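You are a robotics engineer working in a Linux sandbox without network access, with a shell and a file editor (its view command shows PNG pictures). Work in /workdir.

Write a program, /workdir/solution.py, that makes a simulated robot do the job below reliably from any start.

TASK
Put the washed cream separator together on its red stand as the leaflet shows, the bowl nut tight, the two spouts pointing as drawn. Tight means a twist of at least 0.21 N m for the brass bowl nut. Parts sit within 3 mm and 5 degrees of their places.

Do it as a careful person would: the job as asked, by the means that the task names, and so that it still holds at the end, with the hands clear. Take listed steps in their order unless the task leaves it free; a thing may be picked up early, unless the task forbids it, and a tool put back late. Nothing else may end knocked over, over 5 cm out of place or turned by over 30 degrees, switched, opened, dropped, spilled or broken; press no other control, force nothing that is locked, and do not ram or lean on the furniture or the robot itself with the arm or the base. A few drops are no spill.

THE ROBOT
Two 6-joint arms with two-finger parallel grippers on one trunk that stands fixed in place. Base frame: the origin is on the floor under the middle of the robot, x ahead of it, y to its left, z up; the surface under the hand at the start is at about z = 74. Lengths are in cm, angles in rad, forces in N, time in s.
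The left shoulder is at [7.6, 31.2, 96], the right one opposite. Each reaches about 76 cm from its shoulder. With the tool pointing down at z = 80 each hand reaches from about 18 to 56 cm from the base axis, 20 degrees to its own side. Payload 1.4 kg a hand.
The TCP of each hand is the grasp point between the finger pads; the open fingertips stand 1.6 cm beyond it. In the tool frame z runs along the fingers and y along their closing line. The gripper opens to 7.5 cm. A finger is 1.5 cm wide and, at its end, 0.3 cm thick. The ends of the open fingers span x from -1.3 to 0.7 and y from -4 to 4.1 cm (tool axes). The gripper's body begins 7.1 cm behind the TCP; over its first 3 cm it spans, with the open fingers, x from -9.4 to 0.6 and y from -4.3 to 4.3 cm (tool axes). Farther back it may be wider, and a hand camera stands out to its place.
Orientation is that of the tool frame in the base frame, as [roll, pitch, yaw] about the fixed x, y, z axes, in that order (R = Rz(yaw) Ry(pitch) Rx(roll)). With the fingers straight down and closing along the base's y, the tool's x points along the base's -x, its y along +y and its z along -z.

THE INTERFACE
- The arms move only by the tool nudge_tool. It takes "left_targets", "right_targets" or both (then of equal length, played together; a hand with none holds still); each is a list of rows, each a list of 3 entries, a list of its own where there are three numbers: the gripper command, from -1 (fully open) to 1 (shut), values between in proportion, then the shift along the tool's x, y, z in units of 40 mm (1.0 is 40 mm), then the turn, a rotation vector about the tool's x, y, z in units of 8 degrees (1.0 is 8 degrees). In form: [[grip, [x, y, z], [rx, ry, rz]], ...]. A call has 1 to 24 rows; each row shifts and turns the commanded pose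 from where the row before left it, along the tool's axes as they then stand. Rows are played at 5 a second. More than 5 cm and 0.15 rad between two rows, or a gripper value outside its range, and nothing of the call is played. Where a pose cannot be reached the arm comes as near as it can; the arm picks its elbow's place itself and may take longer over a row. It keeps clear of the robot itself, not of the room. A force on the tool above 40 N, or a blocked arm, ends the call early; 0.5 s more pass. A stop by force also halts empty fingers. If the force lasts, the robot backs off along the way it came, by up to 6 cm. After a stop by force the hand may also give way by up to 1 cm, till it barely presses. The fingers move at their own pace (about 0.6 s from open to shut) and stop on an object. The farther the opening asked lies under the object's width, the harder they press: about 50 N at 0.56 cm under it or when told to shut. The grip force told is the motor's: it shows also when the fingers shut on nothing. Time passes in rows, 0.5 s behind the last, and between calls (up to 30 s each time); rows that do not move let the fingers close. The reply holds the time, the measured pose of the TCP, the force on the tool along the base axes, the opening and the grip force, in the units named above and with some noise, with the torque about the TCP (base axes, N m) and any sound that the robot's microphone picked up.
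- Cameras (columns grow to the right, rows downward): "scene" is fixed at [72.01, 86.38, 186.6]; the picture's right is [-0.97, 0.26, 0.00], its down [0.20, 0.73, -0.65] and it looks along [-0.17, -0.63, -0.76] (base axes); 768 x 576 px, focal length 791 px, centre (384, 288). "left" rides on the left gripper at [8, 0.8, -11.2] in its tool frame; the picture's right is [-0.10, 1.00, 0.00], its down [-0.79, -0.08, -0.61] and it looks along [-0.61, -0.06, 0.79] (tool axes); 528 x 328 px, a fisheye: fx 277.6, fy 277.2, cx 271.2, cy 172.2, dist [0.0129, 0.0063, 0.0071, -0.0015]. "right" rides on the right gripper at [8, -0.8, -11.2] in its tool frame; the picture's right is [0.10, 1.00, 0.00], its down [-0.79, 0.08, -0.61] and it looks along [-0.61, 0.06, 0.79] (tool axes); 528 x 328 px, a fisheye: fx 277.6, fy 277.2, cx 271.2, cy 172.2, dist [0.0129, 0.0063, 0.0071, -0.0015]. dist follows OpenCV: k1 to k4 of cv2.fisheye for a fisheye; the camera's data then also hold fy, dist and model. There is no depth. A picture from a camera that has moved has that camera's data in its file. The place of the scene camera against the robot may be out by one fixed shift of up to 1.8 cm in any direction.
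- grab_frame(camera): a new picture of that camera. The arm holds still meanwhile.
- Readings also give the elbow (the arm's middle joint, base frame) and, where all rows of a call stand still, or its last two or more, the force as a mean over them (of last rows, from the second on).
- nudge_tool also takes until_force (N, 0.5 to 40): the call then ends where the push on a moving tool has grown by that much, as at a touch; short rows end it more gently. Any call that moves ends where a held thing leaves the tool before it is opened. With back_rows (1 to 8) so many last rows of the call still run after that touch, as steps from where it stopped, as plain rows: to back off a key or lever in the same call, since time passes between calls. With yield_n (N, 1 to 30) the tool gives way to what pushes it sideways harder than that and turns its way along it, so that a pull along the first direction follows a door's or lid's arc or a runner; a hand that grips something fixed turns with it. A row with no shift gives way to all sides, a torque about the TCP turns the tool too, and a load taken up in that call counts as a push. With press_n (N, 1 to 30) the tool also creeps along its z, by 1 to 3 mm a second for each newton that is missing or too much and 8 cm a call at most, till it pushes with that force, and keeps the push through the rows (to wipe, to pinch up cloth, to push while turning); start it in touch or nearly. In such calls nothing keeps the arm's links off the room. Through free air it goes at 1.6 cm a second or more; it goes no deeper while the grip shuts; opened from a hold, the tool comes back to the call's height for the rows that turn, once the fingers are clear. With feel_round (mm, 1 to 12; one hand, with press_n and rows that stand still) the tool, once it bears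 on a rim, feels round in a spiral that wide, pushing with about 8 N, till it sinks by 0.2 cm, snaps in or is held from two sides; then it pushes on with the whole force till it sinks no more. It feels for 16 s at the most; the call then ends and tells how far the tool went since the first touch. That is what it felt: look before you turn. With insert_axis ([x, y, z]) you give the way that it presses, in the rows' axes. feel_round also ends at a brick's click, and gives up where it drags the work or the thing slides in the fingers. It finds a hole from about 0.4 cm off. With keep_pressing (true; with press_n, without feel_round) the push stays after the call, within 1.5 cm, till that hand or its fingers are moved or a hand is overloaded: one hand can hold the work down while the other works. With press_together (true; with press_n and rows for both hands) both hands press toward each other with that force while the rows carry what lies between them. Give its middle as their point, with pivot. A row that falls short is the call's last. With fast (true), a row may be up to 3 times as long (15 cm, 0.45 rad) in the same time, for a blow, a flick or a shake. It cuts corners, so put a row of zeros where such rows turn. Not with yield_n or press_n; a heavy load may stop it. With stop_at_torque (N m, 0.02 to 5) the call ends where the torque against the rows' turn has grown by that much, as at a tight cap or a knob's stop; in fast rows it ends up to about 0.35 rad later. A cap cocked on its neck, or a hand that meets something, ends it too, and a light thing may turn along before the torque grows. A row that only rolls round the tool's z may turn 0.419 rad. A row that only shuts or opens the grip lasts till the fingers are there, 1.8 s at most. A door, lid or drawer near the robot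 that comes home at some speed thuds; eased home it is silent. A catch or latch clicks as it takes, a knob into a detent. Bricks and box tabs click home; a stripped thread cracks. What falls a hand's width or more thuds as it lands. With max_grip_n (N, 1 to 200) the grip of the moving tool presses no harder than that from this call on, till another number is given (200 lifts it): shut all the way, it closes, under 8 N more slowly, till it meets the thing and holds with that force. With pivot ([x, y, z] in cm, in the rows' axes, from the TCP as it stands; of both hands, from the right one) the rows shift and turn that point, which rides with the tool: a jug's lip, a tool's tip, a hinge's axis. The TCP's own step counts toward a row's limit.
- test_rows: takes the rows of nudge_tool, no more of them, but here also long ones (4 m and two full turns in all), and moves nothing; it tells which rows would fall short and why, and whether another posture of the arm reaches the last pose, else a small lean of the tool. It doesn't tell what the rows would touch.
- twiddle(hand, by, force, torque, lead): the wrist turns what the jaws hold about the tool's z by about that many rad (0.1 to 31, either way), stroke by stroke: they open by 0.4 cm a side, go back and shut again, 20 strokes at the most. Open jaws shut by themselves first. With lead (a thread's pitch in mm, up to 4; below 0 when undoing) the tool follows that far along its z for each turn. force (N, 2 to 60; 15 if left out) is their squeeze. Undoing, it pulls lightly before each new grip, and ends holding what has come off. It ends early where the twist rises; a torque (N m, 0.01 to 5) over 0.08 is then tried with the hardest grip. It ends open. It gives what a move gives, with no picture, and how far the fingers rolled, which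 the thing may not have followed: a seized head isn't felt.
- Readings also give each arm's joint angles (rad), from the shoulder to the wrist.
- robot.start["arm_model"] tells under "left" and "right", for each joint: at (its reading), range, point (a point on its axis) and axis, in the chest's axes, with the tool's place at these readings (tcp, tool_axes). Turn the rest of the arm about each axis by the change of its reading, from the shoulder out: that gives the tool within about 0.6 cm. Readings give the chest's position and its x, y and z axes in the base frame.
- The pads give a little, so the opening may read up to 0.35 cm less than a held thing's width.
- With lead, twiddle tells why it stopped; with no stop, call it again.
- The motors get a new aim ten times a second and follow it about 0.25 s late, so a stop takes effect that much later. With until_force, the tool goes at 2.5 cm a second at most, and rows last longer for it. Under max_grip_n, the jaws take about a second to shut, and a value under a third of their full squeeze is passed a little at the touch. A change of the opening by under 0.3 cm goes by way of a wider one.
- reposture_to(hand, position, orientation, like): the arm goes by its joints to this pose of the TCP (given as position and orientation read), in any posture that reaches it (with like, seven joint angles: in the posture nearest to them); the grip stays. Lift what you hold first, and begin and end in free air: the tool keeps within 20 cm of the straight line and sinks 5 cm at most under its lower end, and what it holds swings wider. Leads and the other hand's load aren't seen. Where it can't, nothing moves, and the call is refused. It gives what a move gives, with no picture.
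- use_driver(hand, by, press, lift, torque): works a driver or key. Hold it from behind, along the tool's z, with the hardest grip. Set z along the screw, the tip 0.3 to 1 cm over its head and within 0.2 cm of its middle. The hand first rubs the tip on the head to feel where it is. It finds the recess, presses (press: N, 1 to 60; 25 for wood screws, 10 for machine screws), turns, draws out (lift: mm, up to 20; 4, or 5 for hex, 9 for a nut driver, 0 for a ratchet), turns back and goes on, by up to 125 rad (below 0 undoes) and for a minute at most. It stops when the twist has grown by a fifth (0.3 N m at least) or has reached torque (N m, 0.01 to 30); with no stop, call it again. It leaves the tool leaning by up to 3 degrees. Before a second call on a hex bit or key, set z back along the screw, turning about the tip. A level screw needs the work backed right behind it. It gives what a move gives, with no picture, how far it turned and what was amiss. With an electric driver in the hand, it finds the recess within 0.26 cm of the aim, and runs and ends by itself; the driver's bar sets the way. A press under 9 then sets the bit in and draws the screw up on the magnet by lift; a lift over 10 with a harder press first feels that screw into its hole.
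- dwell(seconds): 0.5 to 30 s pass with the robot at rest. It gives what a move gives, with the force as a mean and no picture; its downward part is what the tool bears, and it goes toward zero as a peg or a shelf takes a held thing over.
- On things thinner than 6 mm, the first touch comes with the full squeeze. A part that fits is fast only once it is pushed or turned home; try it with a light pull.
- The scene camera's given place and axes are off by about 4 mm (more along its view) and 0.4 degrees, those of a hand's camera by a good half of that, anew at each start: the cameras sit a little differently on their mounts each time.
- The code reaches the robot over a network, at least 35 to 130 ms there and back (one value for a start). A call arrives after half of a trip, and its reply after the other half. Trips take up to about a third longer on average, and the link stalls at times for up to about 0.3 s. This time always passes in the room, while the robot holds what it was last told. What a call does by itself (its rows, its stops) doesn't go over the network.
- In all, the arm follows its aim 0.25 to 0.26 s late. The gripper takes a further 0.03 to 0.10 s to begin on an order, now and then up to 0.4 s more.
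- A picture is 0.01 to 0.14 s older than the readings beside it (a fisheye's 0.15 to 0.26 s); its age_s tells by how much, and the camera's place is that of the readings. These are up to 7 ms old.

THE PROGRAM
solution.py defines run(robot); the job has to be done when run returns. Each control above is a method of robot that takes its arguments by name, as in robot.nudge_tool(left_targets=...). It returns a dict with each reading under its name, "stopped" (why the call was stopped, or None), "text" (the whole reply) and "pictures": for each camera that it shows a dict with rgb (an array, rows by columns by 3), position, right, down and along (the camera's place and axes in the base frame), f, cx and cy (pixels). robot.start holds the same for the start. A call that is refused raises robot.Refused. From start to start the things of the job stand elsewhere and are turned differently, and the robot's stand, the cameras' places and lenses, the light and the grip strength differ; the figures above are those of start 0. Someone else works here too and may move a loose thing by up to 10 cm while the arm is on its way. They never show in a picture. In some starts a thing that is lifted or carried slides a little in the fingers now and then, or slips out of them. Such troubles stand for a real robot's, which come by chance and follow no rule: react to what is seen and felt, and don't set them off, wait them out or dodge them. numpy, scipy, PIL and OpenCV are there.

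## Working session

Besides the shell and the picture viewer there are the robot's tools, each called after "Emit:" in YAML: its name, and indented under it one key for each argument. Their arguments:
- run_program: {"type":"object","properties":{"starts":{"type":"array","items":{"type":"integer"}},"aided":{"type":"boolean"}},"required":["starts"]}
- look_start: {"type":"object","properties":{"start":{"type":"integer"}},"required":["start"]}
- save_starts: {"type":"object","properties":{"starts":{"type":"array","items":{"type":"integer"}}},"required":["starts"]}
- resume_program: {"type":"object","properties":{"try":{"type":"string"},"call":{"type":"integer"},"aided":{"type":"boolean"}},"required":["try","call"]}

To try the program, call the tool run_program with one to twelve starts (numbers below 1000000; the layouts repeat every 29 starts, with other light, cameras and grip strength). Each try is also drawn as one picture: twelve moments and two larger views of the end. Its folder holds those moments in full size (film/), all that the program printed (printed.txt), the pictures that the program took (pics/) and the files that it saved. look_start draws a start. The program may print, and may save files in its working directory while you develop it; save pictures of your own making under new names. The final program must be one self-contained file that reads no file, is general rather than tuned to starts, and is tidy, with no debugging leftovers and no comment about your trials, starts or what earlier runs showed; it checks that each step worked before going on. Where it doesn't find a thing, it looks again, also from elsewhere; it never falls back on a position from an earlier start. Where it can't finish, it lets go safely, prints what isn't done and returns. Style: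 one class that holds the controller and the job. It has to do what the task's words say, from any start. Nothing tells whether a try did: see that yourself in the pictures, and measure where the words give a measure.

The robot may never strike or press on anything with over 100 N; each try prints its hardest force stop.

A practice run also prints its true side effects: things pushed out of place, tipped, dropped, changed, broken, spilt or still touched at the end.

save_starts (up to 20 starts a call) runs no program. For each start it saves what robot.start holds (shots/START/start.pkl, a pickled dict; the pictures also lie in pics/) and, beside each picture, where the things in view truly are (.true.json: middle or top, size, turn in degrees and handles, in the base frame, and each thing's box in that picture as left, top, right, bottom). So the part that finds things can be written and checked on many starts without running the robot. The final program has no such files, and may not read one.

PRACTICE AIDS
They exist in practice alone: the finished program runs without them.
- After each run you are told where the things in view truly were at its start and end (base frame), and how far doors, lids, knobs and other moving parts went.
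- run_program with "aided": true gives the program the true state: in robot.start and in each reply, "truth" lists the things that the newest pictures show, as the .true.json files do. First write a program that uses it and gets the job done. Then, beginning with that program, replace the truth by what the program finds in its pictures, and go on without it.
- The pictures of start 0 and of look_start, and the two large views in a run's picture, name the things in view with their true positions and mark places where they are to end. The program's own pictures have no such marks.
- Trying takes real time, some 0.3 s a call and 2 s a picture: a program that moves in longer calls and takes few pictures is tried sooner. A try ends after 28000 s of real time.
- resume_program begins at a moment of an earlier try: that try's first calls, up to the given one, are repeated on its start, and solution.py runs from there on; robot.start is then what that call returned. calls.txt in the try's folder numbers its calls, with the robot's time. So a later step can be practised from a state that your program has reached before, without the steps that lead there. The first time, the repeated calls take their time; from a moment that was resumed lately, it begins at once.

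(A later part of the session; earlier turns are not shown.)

```bash
cd /workdir; cat src/d_find.py; cat dev/exp.py dev/mk.py dev/k5.py dev/ed.py dev/lib.py
```

```text
    # ------------------------------------------------------------ finding things

    def discover(self, view, kind, place):
        """Adds a thing that this view shows at this place; it shares the doubt about that camera."""
        self.locate(view)
        thing = self.add_thing(kind, place, (0.4, 0.4, 0.03))
        ray = place - view.pose[:3, 3]
        slopes = (np.outer(ray / ray[2], UP) - np.eye(3)) @ self.camera_slopes(view, place)[:3]
        slopes[:, thing.slot] = np.eye(3)
        self.spread[thing.slot] = slopes @ self.spread
        self.spread[:, thing.slot] = self.spread @ slopes.T
        return thing

    def agreement(self, views, source, kind, place):
        """How much all the views that show this place look like a thing of this kind standing there."""
        shape, total, weight = SHAPES[kind], 0.2, 0.5
        nearby = place + np.mgrid[-0.6:0.7:0.15, -0.6:0.7:0.15, :1].reshape(3, -1).T
        for view in views:
            if view is source or (any(view.found.values()) and any(source.found.values())):
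                shown = 1 - self.hidden(view, place + surface_points(shape, 30) + 0.1 * UP, None).mean()
                sharpness = view.focal[0] / norm(place - view.pose[:3, 3])
                share = np.clip(4 * shown - 2.4, 0, 1) * np.clip(sharpness / 2 - 1.4, 0, 1)
                if share > 0:
                    total += share * likeness(view, colour_map(view, LOOKS[kind].colour), shape, nearby).max()
                    weight += share
        return total / weight

    def is_free(self, kind, near, places):
        free = level_gap(places, places if near is None else near) < 16
        for other in self.standing():
            free &= level_gap(places, self.place(other)) > SHAPES[kind].radius + other.shape.radius - 0.6
        return free

    def missing(self, kind):
        return NEEDED[kind] - len(self.named(kind))

    def search(self, views, kinds=LOOKS, least=0.58, near=None):
        """Adds the missing things that these views show, anywhere or within reach of a shove from near."""
        finds = []
        for view in views:
            for other in views:
                self.locate(other)
            for kind in filter(self.missing, kinds):
                for foot in {LOOKS[kind].foot} if near is None else {LOOKS[kind].foot, 0}:
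                    places = likely_places(view, kind, foot, partial(self.is_free, kind, near))
                    finds += [(self.agreement(views, view, kind, find.place), kind, view, find.place)
                              for find in places[:2 * self.missing(kind) + 3] if find.merit > least]
            # Plain cases are settled at once; doubtful ones wait for all the views.
            sure = least if view is views[-1] else 0.76
            for merit, kind, source, place in sorted(finds, key=lambda find: -find[0]):
                if merit > sure and self.missing(kind) and self.is_free(kind, near, place):
                    thing = self.discover(source, kind, place)
                    for other in sorted(views, key=lambda other: other is not source):
                        self.examine(other, [thing])

    def note_bare_table(self, view):
        pixels = project(view, SPOTS)
        green = sample(colour_map(view, "table"), pixels[None])[0] > 0.5
        self.bare_table |= green & ~self.behind_robot(view, SPOTS)

    def look_round(self, lookouts):
        """Pictures from each hand, at these swings from the stand's direction, tilts and stand-offs."""
        views = []
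        for hand in HANDS:
            stands = [self.place(stand) for stand in self.named("stand")] or [np.array([48.0, 0, TABLE])]
            way = stands[0] - arm_base(hand)
            for swing, tilt, standoff in lookouts:
                swing = max(azimuth(way) * SIDE[hand] + swing * DEG, -65 * DEG)
                goal = self.around(hand, swing, np.clip(np.hypot(*way[:2]) - standoff, 27, 45), 101, tilt * DEG)
                if self.risk(hand, goal[None], 7.5)[0] < 0.9:
                    self.travel(hand, goal, rest=3)
                    views.append(self.look(hand))
            self.park(hand)
        return views

    def survey(self):
        """Finds the stand and the parts."""
        views = [self.take_view("scene", self.robot.start["pictures"]["scene"])]
        for hand in HANDS:
            self.park(hand)
        views.append(self.look("scene"))
        self.search(views, ["stand"])
        self.search(views, ["chamber", "yellow spout", "float"], least=0.7)
        views += self.look_round(LOOKOUTS[0])
        self.search(views)
        for view in views:
            self.note_bare_table(view)
        self.loose("stand")

    def find_again(self, view, thing):
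        """Searches for a thing that this view missed, and for any neighbours that went with it."""
        views, near = [view, self.look("scene")], self.place(thing).copy()
        for other in self.standing():
            sightings = [seen(each, other) for each in views]
            if other is thing or (False in sightings and True not in sightings and not other.fitted):
                self.forget(other)
        self.search(views, near=near)

    def approach(self, point, standoff=12):
        """Points the hand that gets there best at a place, so that its camera sees it from close by."""
        standoffs, tilts = standoff + np.array([0, 8, 16])[:, None, None], np.arange(-20, 56, 10) * DEG
        tools = pose(point, tool_axes(BEARINGS[:, None], tilts)) @ pose(-standoffs[..., None] * UP)
        wishes = 0.05 * standoffs + 0.4 * np.abs(tilts)
        costs = np.array([penalty(self.risk(hand, tools, 7.5, carrying=None, alone=True)) + wishes
                          + 0.3 * wrap(bearing_of(tools) - azimuth(point - arm_base(hand))) ** 2
                          + 0.01 * level_gap(self.tool(hand)[:3, 3], point) for hand in HANDS])
        side, *best = np.unravel_index(costs.argmin(), costs.shape)
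        hand = HANDS[side]
        self.park(OTHER[hand])
        self.arms[hand].grip = -1.0
        self.travel(hand, tools[tuple(best)], rest=3)
        return hand

    def look_near(self, place):
        """Searches for missing things round a place."""
        for hand in HANDS:
            self.park(hand)
        self.search([self.look("scene"), self.look(self.approach(place, 22))], near=place)

    def loose(self, kind):
        """The things of this kind that are still to be fitted; looks from elsewhere until there is one."""
        for lookouts in (None, *LOOKOUTS):
            if lookouts:
                self.search(self.look_round(lookouts) + [self.look("scene")], least=0.5)
            if self.waiting(kind):
                return self.waiting(kind)
        raise Unfinished(f"the {kind} is nowhere to be seen")

import pickle, time, base64, os, sys, traceback, resource
CAP=2700
np.set_printoptions(suppress=True,linewidth=220,precision=2)
NAMES={'bowl base':'base','black sealing ring':'ring','disc holder':'holder','bowl hood':'hood','white milk spout':'white spout','yellow cream spout':'yellow spout','blue float chamber':'chamber','orange float':'float','milk tank':'tank','brass bowl nut':'nut','black tank stopper':'plug'}
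def truth_list(T):
    out=[]
    for t in (T['things'] if isinstance(T,dict) else T):
        if 'foot_top_z' not in t or 'yaw' not in t or 'centre' not in t: continue
        p=np.array(t['centre'][:2]+t['foot_top_z'][:1]); a=np.radians(t['yaw'])
        if 'spout' in t['name']: p-=2.85*heading(a)
        out.append((NAMES.get(t['name'],t['name']),p,a,t))
    return out
TR=open('trace.txt','w',buffering=1)
def T(*a): _print(*a,file=TR)
import builtins; _print=builtins.print
def print(*a,**k):
    _print(*a,**k)
    if TR is not sys.stdout: T('PRINT',*a)
def f2(v,n=2): return '('+' '.join(f'{x:.{n}f}' for x in np.ravel(v))+')'
class Rec:
    def __init__(s,r): s.r=r; s.start=r.start; s.count=0; s.f=open('log.pkl','wb'); pickle.dump(('start',{},r.start,None),s.f); s.Refused=r.Refused; s.A=None; s.n0=0; s.truth=[]; s.views=[]
    def __getattr__(s,n):
        def f(**k):
            snap=s.A.snap() if n=='grab_frame' and s.A else None
            r=getattr(s.r,n)(**k); pickle.dump((n,k,r,snap),s.f); s.f.flush(); s.count+=1
            if r.get('time_s',0)>CAP: raise SystemError('time cap')
            if n=='grab_frame': s.truth=truth_list(r.get('truth',[]))
            return r
        return f
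def _slim(o):
    return Record(**{k:v for k,v in vars(o).items() if k!='shape'})
class P_(pickle.Pickler):
    def persistent_id(s,o):
        if isinstance(o,Record) and hasattr(o,'gaps'):
            for k,v in SHAPES.items():
                if v is o: return ('S',k)
            for k,v in RESTS.items():
                if v is o: return ('R',k)
class U_(pickle.Unpickler):
    def persistent_load(s,i): return (SHAPES if i[0]=='S' else RESTS)[i[1]]
def unsnap(b,robot=None,cls=None):
    import io; cls=cls or Exp; A=cls.__new__(cls); A.__dict__.update(U_(io.BytesIO(b)).load()); A.robot=robot; return A
class Exp(Assembler):
    def snap(s):
        import io; b=io.BytesIO(); P_(b).dump({k:v for k,v in s.__dict__.items() if k not in('robot','readings')}|{'readings':{k:v for k,v in s.readings.items() if k!='pictures'}}); return b.getvalue()
    def n(s): return s.robot.n0+s.robot.count
    def ckpt(s,tag): open(f'ck_{tag}_{s.n()}.pkl','wb').write(s.snap()); T('CK',tag,s.n())
    def true_of(s,t):
        p=s.thing_pose(t)[:3,3]; c=[x for x in s.robot.truth if x[0]==t.kind]
        return min(c,key=lambda x:np.linalg.norm(x[1]-p)) if c else None
    def versus(s,t):
        F=s.thing_pose(t); x=s.true_of(t); o=f'{t.kind}{f2(F[:3,3])}'
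        if lean(F)>.001: o+=f' lean{lean(F)/DEG:.1f}'
        if t.kind in('stand',*PIPES): o+=f' yaw{azimuth(F[:3,0])/DEG:.1f}±{t.yaw_doubt/DEG:.1f}'
        if x: o+=f' TRUE{f2(x[1]-F[:3,3])} tilt{x[3]["tilt"]}'+(f' yaw{x[3]["yaw"]}' if t.kind in (*PIPES,'nut') else '')
        if t.kind=='nut': o+=''.join(f' base{f2(b[1],1)} t{b[3]["tilt"]} y{b[3]["yaw"]}' for b in s.robot.truth if b[0]=='base')
        return o
    def note(s,h): 
        r=s.readings; return f"F{f2(r[h+'_wrist_force'],0)} Tz{r[h+'_ft_torque'][2]}/{r[OTHER[h]+'_ft_torque'][2]} w{r[h+'_width']} g{r[h+'_grip_force']} "+' '.join(l[:150] for l in r['text'].split('\n') if not l.startswith(('left_','right_','chest','time','left j','right j','stops so','truth','left j','right j')))
    def move(s,h,*legs,**k):
        ok=super().move(h,*legs,**k); g=legs[-1] if legs[-1].ndim==2 else legs[-1][-1]; e=s.miss(h,g)
        T(s.n(),' ',h[0],sys._getframe(1).f_code.co_name,f2(g[:3,3],1),'miss',f2(e[:3]),f2(e[3:]/DEG,1),s.note(h)); return ok
    def shut(s,h,f): super().shut(h,f); T(s.n(),' ',h[0],'shut',s.note(h))
    def open_to(s,h,w): super().open_to(h,w); T(s.n(),' ',h[0],'open',s.note(h))
    def route(s,h,a,b):
        t=time.time(); r=super().route(h,a,b); T('    route risk %.2f legs %d top %.0f %.1fs'%(r.risk,len(r.legs),max(l[:,2,3].max() for l in r.legs),time.time()-t)); return r
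    def plan(s,t,target):
        t0=time.time(); p=super().plan(t,target)
        if p.cost<1e9 and not getattr(s,'quiet',0): T('PLAN',t.kind,p.hand,'cost %.2f tilt %.0f askew %.0f floor %.1f'%(p.cost,np.arccos(-p.grip[2,2])/DEG,wrap(p.bearing-azimuth(s.place(t)-arm_base(p.hand)))/DEG,p.way.floor),f2(p.approach[:3,3],1),'%.1fs'%(time.time()-t0))
        return p
    def plan_turning(s,b):
        t0=time.time(); p=super().plan_turning(b); az=lambda h:azimuth(s.place(b)-arm_base(h)); s.focus=s.named('nut')[0]
        T('TURNPLAN cost %.1f turner %s tilt %.0f from %.0f by %.0f | hold tilt %.0f askew %.0f back %.1f'%(p.cost,p.hand,np.arccos(-p.grip[2,2])/DEG,wrap(p.start-az(p.hand))/DEG,p.stroke/DEG,np.arccos(-p.hold[2,2])/DEG,wrap(bearing_of(p.hold)-az(OTHER[p.hand]))/DEG,np.hypot(*p.hold[:2,3])),'%.1fs'%(time.time()-t0)); return p
    def pick(s,p,l): s.focus=p.thing; T('PICK',p.thing.kind,'lift %.2f'%l); super().pick(p,l)
    def misfit(s,t,h):
        s.focus=t; n=s.n(); m=super().misfit(t,h); o=s.place(t)-s.place(s.named('stand')[0])
        T('MISFIT',t.kind,m if m is None else '%.2f'%m,f2(o-t.fitted.seat*UP),'lean',f2([lean(v.fits[t.slot.start].pose)/DEG for v in s.robot.views[n-s.n():] if seen(v,t)],1),s.versus(t)); return m
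    def lower(s,h,target,aside):
        r=super().lower(h,target,aside); T('LOWER',target.kind,r,aside); return r
    def off_centre(s,t):
        e=super().off_centre(t)
        if t.kind in STACKED_PARTS: T('OFF %.2f'%e,s.versus(t),'stand',f2(s.place(s.named('stand')[0])))
        return e
    def drag(s,p): s.focus=p.thing; T('DRAG',p.hand,'risk %.2f tilt %.0f'%(p.risk,np.arccos(-p.tool[2,2])/DEG)); super().drag(p)
    def pointing_error(s,t):
        e=super().pointing_error(t); st=s.named('stand')[0]
        if t.kind in PIPES: T('POINT %.1f stand %.1f±%.1f'%(e/DEG,st.yaw/DEG,st.yaw_doubt/DEG),s.versus(t))
        return e
    def fit(s,step): T('STEP',step.kind,'t %.0f'%s.readings['time_s']); super().fit(step); s.ckpt(str(LEAFLET.index(step)))
    def plan_relay(s,t,step,later,spots):
        if not spots: return super().plan_relay(t,step,later,spots)
        t0=time.time(); s.quiet=True; later.quiet=True; r=super().plan_relay(t,step,later,spots); s.quiet=False; later.quiet=False
        T('RELAY',t.kind,len(spots),'cost %.1f'%r.cost,f2(r.target.spot,0) if r.cost<1e9 else '','%.0fs'%(time.time()-t0)); return r
    def look(s,c,also=()):
        t0=time.time(); v=super().look(c,also); s.robot.views=s.robot.views[-3:]+[v]; sc=lambda t:('%.2f'%v.fits[t.slot.start].score if v.fits.get(t.slot.start) else '-')
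        f=getattr(s,'focus',None)
        T(s.n(),'LOOK',c,'ok',sum(x is True for x in v.found.values()),'lost',[t.kind+sc(t) for t in s.things if seen(v,t) is False],*([seen(v,f),sc(f),s.versus(f)] if f else []))
        return v
def run(robot):
    R=Rec(robot)
    if CK:
        A=unsnap(base64.b64decode(CK),R); R.n0=CKN; A.readings=robot.start
    else: A=Exp(R)
    R.A=A; t0=time.time()
    try: job(A)
    except Exception: e=traceback.format_exc(); T(e); print(e[-400:])
    finally: R.f.close(); print('calls',A.n(),'real %.0f'%(time.time()-t0),'cpu %.0f'%time.process_time(),'MB',resource.getrusage(0).ru_maxrss//1024)
import sys,glob,base64
s=''.join(open(f).read() for f in sorted(glob.glob('/workdir/src/[a-m]_*.py')))+open('/workdir/dev/exp.py').read()+open(sys.argv[1]).read()
if len(sys.argv)>2:
    f=glob.glob(sys.argv[2])[0]; n=int(f[:-4].split('_')[-1]); print(f,'call',n); s+=f"\nCK={base64.b64encode(open(f,'rb').read())!r}\nCKN={n}\n"
else: s+="\nCK=None\n"
open('/workdir/solution.py','w').write(s); compile(s,'s','exec')
def job(A):
    A.run(); A.focus=None; A.look('scene'); st=A.place(A.named('stand')[0])
    for t in A.things: T('END',A.versus(t),f2(A.place(t)-st))
def sub(p,*pairs):
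    p='/workdir/'+p; s=open(p).read()
    for a,b in pairs:
        assert s.count(a)==1,(p,a,s.count(a))
        s=s.replace(a,b)
    open(p,'w').write(s)
def between(p,a,b,new):
    p='/workdir/'+p; s=open(p).read(); i=s.index(a); j=s.index(b,i) if b else len(s)
    open(p,'w').write(s[:i]+new+s[j:])
import pickle,json,glob,sys,time,os
sys.path.insert(0,'/workdir/dev')
from mont import mont
_s=''.join(open(f).read() for f in sorted(glob.glob('/workdir/src/[a-m]_*.py')))+open('/workdir/dev/exp.py').read().replace("open('trace.txt','w',buffering=1)","sys.stdout")
open('/workdir/v/all.py','w').write(_s)
exec(compile(_s,'/workdir/v/all.py','exec'))
def shot_truth(s):
    out=[]
    for f in glob.glob(f'/workdir/shots/{s}/pics/*.true.json'):
        for t in truth_list(json.load(open(f))['things']):
            if not any(o[0]==t[0] and np.linalg.norm(o[1]-t[1])<1 for o in out): out.append(t[:3])
    return out
def overlay(A,view,sc=2,gam=.7,things=None):
    im=cv2.resize((255*(view.rgb[...,::-1]/255.)**gam).astype(np.uint8),None,fx=sc,fy=sc,interpolation=cv2.INTER_CUBIC)
    for t in things or A.things:
        P,_=A.tracer(view,t)(A.thing_pose(t))
        for u in np.round((project(view,P)+.5)*sc-.5).astype(int): im[u[1],u[0]]=(255,0,255)
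    return im
def rundir(run): return glob.glob(f'/workdir/runs/{run}' if '_' in run else f'/workdir/runs/{run}*')[0]
_L={}
def getlog(run):
    if run not in _L:
        _L.clear(); f=open(rundir(run)+'/log.pkl','rb'); L=pickle.load(f)
        if not isinstance(L,list):
            L=[L]
            try:
                while 1: L.append(pickle.load(f))
            except Exception: pass
        _L[run]=L
    return _L[run]
class Fake:
    n0=0; count=0; truth=[]; views=[]
    def __init__(s,r): s.r=r; s.truth=truth_list(r.get('truth',[]))
    def grab_frame(s,camera): return s.r
def at_view(run,i,cls=None):
    n,k,r,snap=getlog(run)[i]; return unsnap(snap,Fake(r),cls or Assembler),k['camera']
def replay_views(run):
    for i,(n,k,r,snap) in enumerate(getlog(run)):
        if n=='grab_frame' and snap: yield (i,*at_view(run,i))
def bright(im,g=.6): return (255*(im[...,::-1]/255.)**g).astype(np.uint8)
```

```bash
cd /workdir; cat src/a_geom.py; cat dev/k6.py dev/k7.py; grep -n "DRAG" -A14 runs/030_start13/trace.txt | cut -c1-220 | head -60
```

```text
"""Puts the cream separator together on its red stand.

Every part is a turned shape of known profile. Its outline is fitted to the edges in the
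pictures, and one Kalman filter holds the places of the parts together with the errors of
the arms and cameras. Lengths are in cm, angles in rad; poses are 4 x 4 matrices.
"""
from collections import Counter
from copy import copy
from functools import partial
from itertools import product
from types import SimpleNamespace as Record

import cv2
import numpy as np
from scipy.spatial import ConvexHull
from scipy.spatial.distance import cdist
from scipy.spatial.transform import Rotation

UP = np.array([0.0, 0.0, 1.0])
DEG = np.pi / 180
TABLE = 74.0
HANDS = ("left", "right")
SIDE = {"left": 1, "right": -1}
OTHER = {"left": "right", "right": "left"}
SPOT_GRID = (60, 140)
SPOTS = np.mgrid[20:80, -80:60, TABLE:TABLE + 1].reshape(3, -1).T


# ---------------------------------------------------------------- poses

def vector(*parts):
    """Puts numbers, or arrays of the first one's shape, side by side along a new last axis."""
    out = np.empty(np.shape(parts[0]) + (len(parts),))
    for k, part in enumerate(parts):
        out[..., k] = part
    return out


def dot(a, b):
    return np.einsum("...i,...i", a, b)


def cross(a, b):
    x, y, z, u, v, w = a[..., 0], a[..., 1], a[..., 2], b[..., 0], b[..., 1], b[..., 2]
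    return vector(y * w - z * v, z * u - x * w, x * v - y * u)


def norm(v):
    return np.sqrt(dot(v, v))


def unit(v):
    return v / (norm(v)[..., None] + 1e-12)


def wrap(angle):
    return (angle + np.pi) % (2 * np.pi) - np.pi


def heading(angle):
    """The level unit vector at this azimuth."""
    return vector(np.cos(angle), np.sin(angle), 0)


def azimuth(v):
    return np.arctan2(v[..., 1], v[..., 0])


def spin(turn):
    return Rotation.from_rotvec(turn).as_matrix()


def pose(place=(0, 0, 0), axes=np.eye(3)):
    place = np.asarray(place, float)
    out = np.zeros(np.broadcast(place[..., 0], axes[..., 0, 0]).shape + (4, 4))
    out[..., :3, :3], out[..., :3, 3], out[..., 3, 3] = axes, place, 1
    return out


def inverse(frame):
    return np.linalg.inv(frame)


def transform(frame, points):
    return np.atleast_2d(points) @ np.swapaxes(frame[..., :3, :3], -1, -2) + frame[..., None, :3, 3]


def stepped(frame, step):
    """The pose shifted by step[:3] and turned about its own origin by step[3:]."""
    return pose(frame[..., :3, 3] + step[..., :3], spin(step[..., 3:]) @ frame[..., :3, :3])


def step_between(start, end):
    turn = Rotation.from_matrix(end[..., :3, :3] @ np.swapaxes(start[..., :3, :3], -1, -2))
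    return np.concatenate([end[..., :3, 3] - start[..., :3, 3], turn.as_rotvec()], -1)


def raised(frame, height):
    return pose(height * UP) @ frame


def lean(frame):
    """The angle between a part's axis and the vertical."""
    return np.arccos(np.clip(frame[2, 2], -1, 1))


def level_gap(a, b):
    return norm((a - b)[..., :2])


def gap_to_spheres(points, centres, radii):
    """How far each point is from the nearest of these spheres, up to 9 cm."""
    low, high = centres.min(0) - np.max(radii), centres.max(0) + np.max(radii)
    gaps = np.full(points.shape[:-1], 9.0)
    near = norm(points - np.clip(points, low, high)) < 9
    gaps[near] = (cdist(points[near], centres) - radii).min(1, initial=9)
    return gaps


def line(start, end):
    """Closely spaced poses along the straight way between two poses."""
    return stepped(start, np.linspace(0, 1, 25)[:, None] * step_between(start, end))


def leg_length(leg):
    """The length of a way, with a turn of one radian counting as 12 cm."""
    steps = step_between(leg[:-1], leg[1:])
    return norm(steps * [1, 1, 1, 12, 12, 12]).sum()


def bearing_of(tool):
    return azimuth(tool[..., :3, 1]) - np.pi / 2


def tool_axes(bearing, tilt):
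    """Fingers that close level and lean from straight down by tilt towards bearing."""
    bearing, tilt = np.broadcast_arrays(np.asarray(bearing, float), np.asarray(tilt, float))
    along = np.sin(tilt)[..., None] * heading(bearing) - np.cos(tilt)[..., None] * UP
    across = heading(bearing + np.pi / 2)
    return vector(cross(across, along), across, along)


# ---------------------------------------------------------------- the arms

SHOULDER, UPPER_ARM, FOREARM, WRIST, HAND, TCP_OFFSET = 2.0, 26.4, 25.23, 7.38, 16.64, 4.42
JOINT_LOW = np.array([-2.55, -1.53, 0.0, -1.295, -1.53, -2.059])
JOINT_HIGH = np.array([2.55, 2.05, 2.81, 1.776, 1.53, 2.059])
JOINT_LEVERS = np.array([45, 40, 30, 22, 18, 10])
# How the joints go together to draw the hand in, and the bend that keeps the elbow from snapping through.
BEND, LEAST_BEND = np.array([0, -0.5, 1, -0.5, 0, 0]), 0.28


def arm_base(hand):
    return np.array([6.0, 30.0 * SIDE[hand], 96.0])


def joints_for(hand, tool):
    """Swing, shoulder, elbow, wrist pitch, wrist yaw and roll for a pose, and the spare reach."""
    x, z = tool[..., :3, 0], tool[..., :3, 2]
    knuckle = tool[..., :3, 3] - TCP_OFFSET * x - HAND * z - arm_base(hand)
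    swing = azimuth(knuckle)
    out, across = heading(swing), heading(swing + np.pi / 2)
    pitch = wrap(np.arctan2(dot(z, out), z[..., 2]) - 2) + 2
    reach = np.hypot(knuckle[..., 0], knuckle[..., 1]) - SHOULDER - WRIST * np.sin(pitch)
    rise = knuckle[..., 2] - WRIST * np.cos(pitch)
    span = np.hypot(reach, rise)
    elbow = np.arccos(np.clip((span ** 2 - UPPER_ARM ** 2 - FOREARM ** 2) / (2 * UPPER_ARM * FOREARM), -1, 1))
    shoulder = np.arctan2(reach, rise) - np.arctan2(FOREARM * np.sin(elbow), UPPER_ARM + FOREARM * np.cos(elbow))
    unrolled = np.cos(pitch)[..., None] * out - np.sin(pitch)[..., None] * UP
    roll = np.arctan2(dot(x, cross(z, unrolled)), dot(x, unrolled))
    yaw = np.arcsin(np.clip(dot(z, across), -1, 1))
    return vector(swing, shoulder, elbow, pitch - shoulder - elbow, yaw, roll), UPPER_ARM + FOREARM - span


def arm_chain(hand, joints):
    """The tool's pose, and the places of shoulder, elbow, wrist and knuckle."""
    out, across = heading(joints[..., 0]), heading(joints[..., 0] + np.pi / 2)
    places, slope = [arm_base(hand) + SHOULDER * out], 0
    for k, length in enumerate((UPPER_ARM, FOREARM, WRIST)):
        slope = slope + joints[..., k + 1, None]
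        link = np.sin(slope) * out + np.cos(slope) * UP
        places.append(places[-1] + length * link)
    yaw, roll = joints[..., 4:5], joints[..., 5:6]
    z = np.cos(yaw) * link + np.sin(yaw) * across
    unrolled = cross(across, link)
    x = np.cos(roll) * unrolled + np.sin(roll) * cross(z, unrolled)
    return pose(places[-1] + HAND * z + TCP_OFFSET * x, vector(x, cross(z, x), z)), places


def joint_errors(hand, joints, errors):
    """How far the joints stand from their readings.

    errors holds six fixed offsets, six rates of sag under the arm's weight, and a shift of the
    tool. The joints' share of that shift grows as the elbow straightens.
    """
    tool, (shoulder, elbow, wrist, knuckle) = arm_chain(hand, joints)
    masses = [(1.2, (shoulder + elbow) / 2), (0.9, (elbow + wrist) / 2), (0.4, knuckle),
              (0.7, knuckle + 7 * tool[..., :3, 2])]
    across = heading(joints[..., 0] + np.pi / 2)
    axes = [across, across, across, cross(across, unit(knuckle - wrist))]
    loads = np.zeros(joints.shape)
    for k, (hinge, axis) in enumerate(zip((shoulder, elbow, wrist, knuckle), axes)):
        lever = sum(mass * (centre - hinge) for mass, centre in masses[k:])
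        loads[..., k + 1] = dot(cross(lever, -0.0981 * UP), axis)
    share = wrap(joints_for(hand, pose(1e-3 * errors[..., 12:15]) @ tool)[0] - joints) / 1e-3
    share -= share[..., 2:3] / (1 + (joints[..., 2:3] / 0.09) ** 2) * BEND
    return errors[..., :6] + errors[..., 6:12] * loads + share


# The finger's cross-sections as (z, x of its back, thickness), and the hand behind it as spheres.
FINGER_SECTIONS = ((1.45, -.5, .3), (.7, -1.2, .4), (-.2, -2, .55), (-1.2, -3, .8), (-2.3, -4, 1.1),
                   (-3.3, -5.1, 1.5), (-4.4, -6.7, 2), (-6, -9.6, 2.7))
PALM_SPHERES = ([(x, y, -7.5, 1.6) for x in (-8, -5.6, -3.2, -.8) for y in (-3, 0, 3)]
                + [(-4.4, 0, z, 3.2) for z in (-10.5, -13.5, -16.6)] + [(-8, 0, -9.6, 1.9)]
                + [(x, 0, -11.6, 1.1) for x in (0, 2, 4, 6)])
HAND_CAMERA, ARM_RADIUS = np.array([8, 0, -11.6]), 4.5
PLATFORM = np.array([(-8, -43.5, 60), (17.8, 43.5, 87.5)])


def arm_spheres(hand, tool, opening):
    """Centres and radii of spheres that fill fingers, hand, camera, wrist and arm, and which are fingers."""
    fingers = [(x, side * (opening + thick) / 2, z, thick / 2) for z, back, thick in FINGER_SECTIONS for side in (-1, 1)
               for x in np.linspace(0.55 - thick / 2, back + thick / 2, round((0.55 - back) / max(thick, 0.8)) + 1)]
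    spheres = np.array(fingers + PALM_SPHERES + [(*HAND_CAMERA + [0, 0.8 * SIDE[hand], 0], 1.7)])
    joints = joints_for(hand, tool)[0]
    shoulder, elbow, wrist, knuckle = arm_chain(hand, joints)[1]
    motor = knuckle - 6.3 * cross(heading(joints[..., 0] + np.pi / 2), unit(knuckle - wrist))
    links = ([motor] + [wrist + share * (elbow - wrist) for share in np.linspace(0, 1, 6)]
             + [elbow + share * (shoulder - elbow) for share in np.linspace(0.2, 0.8, 4)])
    centres = np.concatenate([transform(tool, spheres[:, :3]), np.stack(links, -2)], -2)
    radii = np.r_[spheres[:, 3], [ARM_RADIUS] * len(links)]
    return centres, radii, np.arange(len(radii)) < len(fingers)


def sweep(hand, start, end):
    """Closely spaced poses along the way between two poses that follows the arm's swing."""
    base, ends = arm_base(hand), np.array([start, end])
    swings = azimuth(ends[:, :3, 3] - base)
    bearings = swings + wrap(bearing_of(ends) - swings)
    shares = np.linspace(0, 1, 25)
    places = transform(pose(axes=spin(-swings[:, None] * UP)), (ends[:, :3, 3] - base)[:, None])[:, 0]
    path = line(*pose(places, spin(-bearings[:, None] * UP) @ ends[:, :3, :3]))
    swung, turned = (spin(np.interp(shares, (0, 1), angles)[:, None] * UP) for angles in (swings, bearings))
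    return pose(base + (swung @ path[:, :3, 3:])[..., 0], turned @ path[:, :3, :3])


def closeness(gap, least, ample):
    """0 for an ample gap, 1 for the least one that will do, and more below that."""
    return np.maximum((ample - gap) / (ample - least), 0)


def crowding(centres, radii, other_arm):
    """How close each set of spheres comes to the other arm."""
    places, sizes, _ = other_arm
    return closeness(gap_to_spheres(centres, places, sizes) - radii, 0.5, 4).max(-1, initial=0)


def penalty(risk):
    return risk ** 2 + 20 * np.maximum(risk - 1, 0)
def job(A):
    import re
    A.park('left'); out=[]; h='right'; cur=A.arms[h].aim
    for x,y,tilt,ask in product((14,17,20,23,26),(-52,-44,-36,-30,-22,-12,0),(-25,0,20),(0,-45,45,80)):
        p=np.array([x,y,99.]); F=pose(p,tool_axes(azimuth(p-arm_base(h))+ask*DEG,tilt*DEG))
        if level_gap(p,arm_base(h))<11: continue
        poses=[cur,F]+[raised(F,-k) for k in range(1,24)]
        rows=[]
        for a,b in zip(poses,poses[1:]):
            r=step_between(np.eye(4),inverse(a)@b); rows.append([-1,(r[:3]/4).tolist(),(r[3:]/(8*DEG)).tolist()])
        try: t=A.robot.r.test_rows(right_targets=rows)['text']
        except A.robot.Refused as e: t='REF '+str(e)
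        out.append((x,y,tilt,ask,F,t))
    pickle.dump(out,open('probe.pkl','wb')); print(len(out)); print(out[100][5][:600])
def job(A):
    A.survey(); A.ckpt('s'); st={s.kind:s for s in LEAFLET}
    fl,tk,ye=(A.named(k)[0] for k in('float','tank','yellow spout'))
    if A.plan(fl,A.target(st['float'])).cost>7:
        h='right'
        # where does the hand's camera meet the table
        best=None
        for x,y in product(range(50,64,2),range(-50,-30,2)):
            p=np.array([x,y,79.5]); F=pose(p,tool_axes(azimuth(p-arm_base(h)),68*DEG))
            c=transform(F,HAND_CAMERA)[0]; c[2]=75; g=min(A.gaps(c[None],table=False)[0],A.gaps(p[None]-3*UP,table=False)[0])
            if best is None or g>best[0]: best=(g,F)
        F=best[1]; T('probe',best[0]); A.arms[h].grip=0.5; A.travel(h,raised(F,2),rest=3); A.look(h); A.settle(h,F)
        for k in range(1,9):
            A.move(h,raised(F,-.35*k),pace=.2,rest=2,lead='same'); T('  cam z %.2f tip z %.2f'%(transform(A.tool(h),HAND_CAMERA)[0,2]-74,transform(A.tool(h),FINGERTIP)[0,2]-74))
        A.look('scene'); A.look(h); A.move(h,raised(F,3))
    elif A.plan(tk,A.target(st['tank'])).cost>7:
        for _ in range(3):
            tk=A.loose('tank')[0]; p=A.plan(tk,A.target(st['tank']))
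            try: A.pick(p,2.5); A.set_down(p.hand,st['tank']); break
            except Mishap as m: T('MISHAP',m); A.failures.append(p)
    else:
        for ye in (ye,A.named('white spout')[0]):
            h=min(HANDS,key=lambda h:level_gap(A.place(ye),arm_base(h))); way=GRIPS[ye.kind][0]; G=grip_poses(way); A.focus=ye; A.arms[h].grip=1-2.4/3.75; n=0
            az=azimuth(A.place(ye)-arm_base(h))
            for side,(b,ti) in product((0,1),((-70,8),(-45,11),(-20,14),(0,8),(20,11),(45,14),(70,9))):
                g=lambda z:pose(A.place(ye)+z*UP,spin((az+b*DEG)*UP))@G[side*len(TILTS)+ti]
                if A.risk(h,np.array([g(0),g(4)]),3).max()>.6: continue
                A.travel(h,g(4),rest=3); A.look(h); A.move(h,g(.2),pace=.8,lead='now',rest=3); A.look(h); A.move(h,g(4),pace=1)
            A.park(h); A.look('scene')
48:DRAG right risk 1.19 tilt 63
49-    route risk 1.12 legs 1 top 100 1.8s
50-23   r travel (70.5 1.8 80.0) miss (0.01 0.00 -0.28) (-0.2 0.3 0.2) F(-8 -4 1) Tz-0.01/-0.01 w0.0 g38.3 
51-24 LOOK right ok 4 lost [] True 0.66 float(71.76 2.54 74.00) TRUE(0.24 -0.54 0.00) tilt0
52-25   r settle (70.3 1.7 78.5) miss (0.07 -0.07 0.10) (0.1 -0.4 0.1) F(-7 -4 2) Tz0.01/-0.03 w0.0 g38.6 
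53-26   r drag (70.3 1.7 76.3) miss (-0.28 -0.30 -0.91) (-1.0 1.1 -0.5) F(7 2 4) Tz0.18/0.01 w0.0 g37.5 
54-27   r drag (66.3 -0.3 76.3) miss (-0.83 -0.35 -1.31) (-2.1 2.9 0.2) F(8 2 2) Tz0.06/0.0 w0.0 g38.2 
55-28   r drag (66.3 -0.3 80.5) miss (0.08 -0.19 0.03) (-0.3 0.3 -0.2) F(6 3 -3) Tz-0.04/0.04 w0.0 g38.5 
56-29 LOOK right ok 5 lost [] True 0.43 float(71.01 2.15 74.03) TRUE(0.99 -0.15 -0.03) tilt0
57-PLAN float right cost 21.13 tilt 60 askew 4 floor 0.8 (-0.8 -0.0 2.1) 0.6s
58-30 LOOK scene ok 17 lost ['float0.72'] False 0.72 float(71.01 2.15 74.04) TRUE(0.99 -0.15 -0.04) tilt0
59-RELAY float 10 cost 24.5 (47 -1 74) 9s
60:DRAG right risk 0.94 tilt 63
61-    route risk 0.89 legs 2 top 80 1.0s
62-31   r travel (69.5 1.3 80.1) miss (0.02 -0.19 -0.44) (-0.3 0.4 -0.4) F(-2 -1 2) Tz0.01/0.01 w0.0 g38.0 
63-32 LOOK right ok 5 lost [] True 0.46 float(71.17 2.19 74.03) TRUE(0.83 -0.19 -0.03) tilt0
64-33   r settle (69.7 1.3 78.6) miss (0.03 0.10 0.17) (0.1 -0.2 0.2) F(-7 -3 2) Tz-0.03/0.01 w0.0 g38.6 
65-34   r drag (69.7 1.3 76.4) miss (-0.39 -0.32 -0.73) (-0.6 1.2 0.1) F(-6 -4 5) Tz0.02/0.0 w0.0 g38.1 
66-35   r drag (65.7 -0.7 76.4) miss (-0.60 -0.37 -0.85) (-1.6 1.8 0.7) F(7 4 0) Tz0.02/0.04 w0.0 g38.3 
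67-36   r drag (65.7 -0.7 80.6) miss (0.01 -0.11 0.15) (-0.2 0.3 0.4) F(3 2 -2) Tz0.02/0.06 w0.0 g38.3 
68-37 LOOK right ok 5 lost [] True 0.43 float(70.69 1.97 74.07) TRUE(1.31 0.13 -0.07) tilt0
69-PLAN float right cost 20.42 tilt 60 askew 4 floor 0.8 (-0.8 -0.0 2.1) 0.3s
70-38 LOOK scene ok 17 lost ['float0.68'] False 0.68 float(70.69 1.97 74.07) TRUE(1.31 0.13 -0.07) tilt0
71-RELAY float 10 cost 25.1 (47 -1 74) 9s
72:DRAG right risk 0.91 tilt 63
73-    route risk 0.84 legs 2 top 81 0.8s
74-39   r travel (69.2 1.1 80.1) miss (-0.01 -0.20 -0.33) (-0.3 0.4 0.2) F(-2 -1 2) Tz0.0/0.0 w0.0 g38.6 
75-40 LOOK right ok 5 lost [] True 0.47 float(70.98 2.07 74.06) TRUE(1.02 0.03 -0.06) tilt0
76-41   r settle (69.5 1.2 78.6) miss (0.07 0.14 0.10) (0.3 -0.1 -0.0) F(-7 -3 3) Tz-0.04/-0.01 w0.0 g38.5 
77-42   r drag (69.5 1.2 76.4) miss (-0.43 -0.25 -0.72) (-0.7 1.1 0.1) F(-7 -3 3) Tz0.0/-0.03 w0.0 g38.4 
78-43   r drag (65.5 -0.8 76.4) miss (-0.56 -0.22 -0.72) (-1.5 1.2 0.4) F(7 4 -0) Tz-0.03/0.01 w0.0 g37.7 
79-44   r drag (65.5 -0.8 80.6) miss (0.05 -0.17 0.01) (-0.6 0.2 0.2) F(5 3 -4) Tz-0.05/-0.01 w0.0 g38.3 
80-45 LOOK right ok 5 lost [] True 0.47 float(70.81 1.95 74.07) TRUE(1.19 0.15 -0.07) tilt0
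81-PLAN float right cost 23.50 tilt 60 askew 4 floor 0.8 (-0.8 -0.0 2.1) 0.4s
82-46 LOOK scene ok 17 lost ['float0.71'] False 0.71 float(70.82 1.95 74.07) TRUE(1.18 0.15 -0.07) tilt0
83-RELAY float 10 cost 25.7 (47 -1 74) 5s
84:DRAG right risk 1.04 tilt 63
85-    route risk 0.96 legs 2 top 81 0.9s
86-47   r travel (69.4 1.1 80.1) miss (-0.04 -0.15 -0.38) (-0.7 0.5 0.0) F(-5 -3 2) Tz-0.03/-0.03 w0.0 g38.3 
87-48 LOOK right ok 5 lost [] True 0.47 float(71.01 2.01 74.06) TRUE(0.99 0.09 -0.06) tilt0
88-49   r settle (69.6 1.2 78.6) miss (0.18 -0.00 0.19) (0.2 -0.3 0.2) F(-2 -1 3) Tz-0.02/-0.01 w0.0 g38.8 
89-50   r settle (69.6 1.2 78.6) miss (-0.14 -0.04 -0.25) (0.3 0.3 -0.1) F(-8 -4 2) Tz-0.03/0.01 w0.0 g38.5 
90-51   r drag (69.6 1.2 76.4) miss (-0.46 -0.23 -0.71) (-0.5 1.4 -0.1) F(-10 -4 5) Tz-0.01/0.0 w0.0 g37.8 
91-52   r drag (65.5 -0.8 76.4) miss (-0.49 -0.20 -0.68) (-1.2 1.3 0.5) F(7 3 1) Tz0.0/-0.02 w0.0 g38.0 
92-53   r drag (65.5 -0.8 80.6) miss (0.03 -0.12 0.19) (-0.3 -0.1 -0.1) F(-0 -0 -2) Tz0.01/0.02 w0.0 g38.4 
93-54 LOOK right ok 5 lost [] True 0.46 float(70.76 1.89 74.07) TRUE(1.24 0.21 -0.07) tilt0
94-PLAN tank right cost 0.12 tilt 58 askew -4 floor 6.2 (-0.3 -8.2 7.5) 0.2s
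95-PLAN plug left cost 1.64 tilt 63 askew -18 floor 7.7 (-0.4 -0.0 8.9) 0.3s
96-STEP base t 142
97-PLAN base left cost 0.80 tilt 60 askew -5 floor 5.6 (-0.2 -0.0 6.8) 0.5s
98-PLAN base left cost 0.80 tilt 60 askew -5 floor 5.6 (-0.2 -0.0 6.8) 0.4s
```

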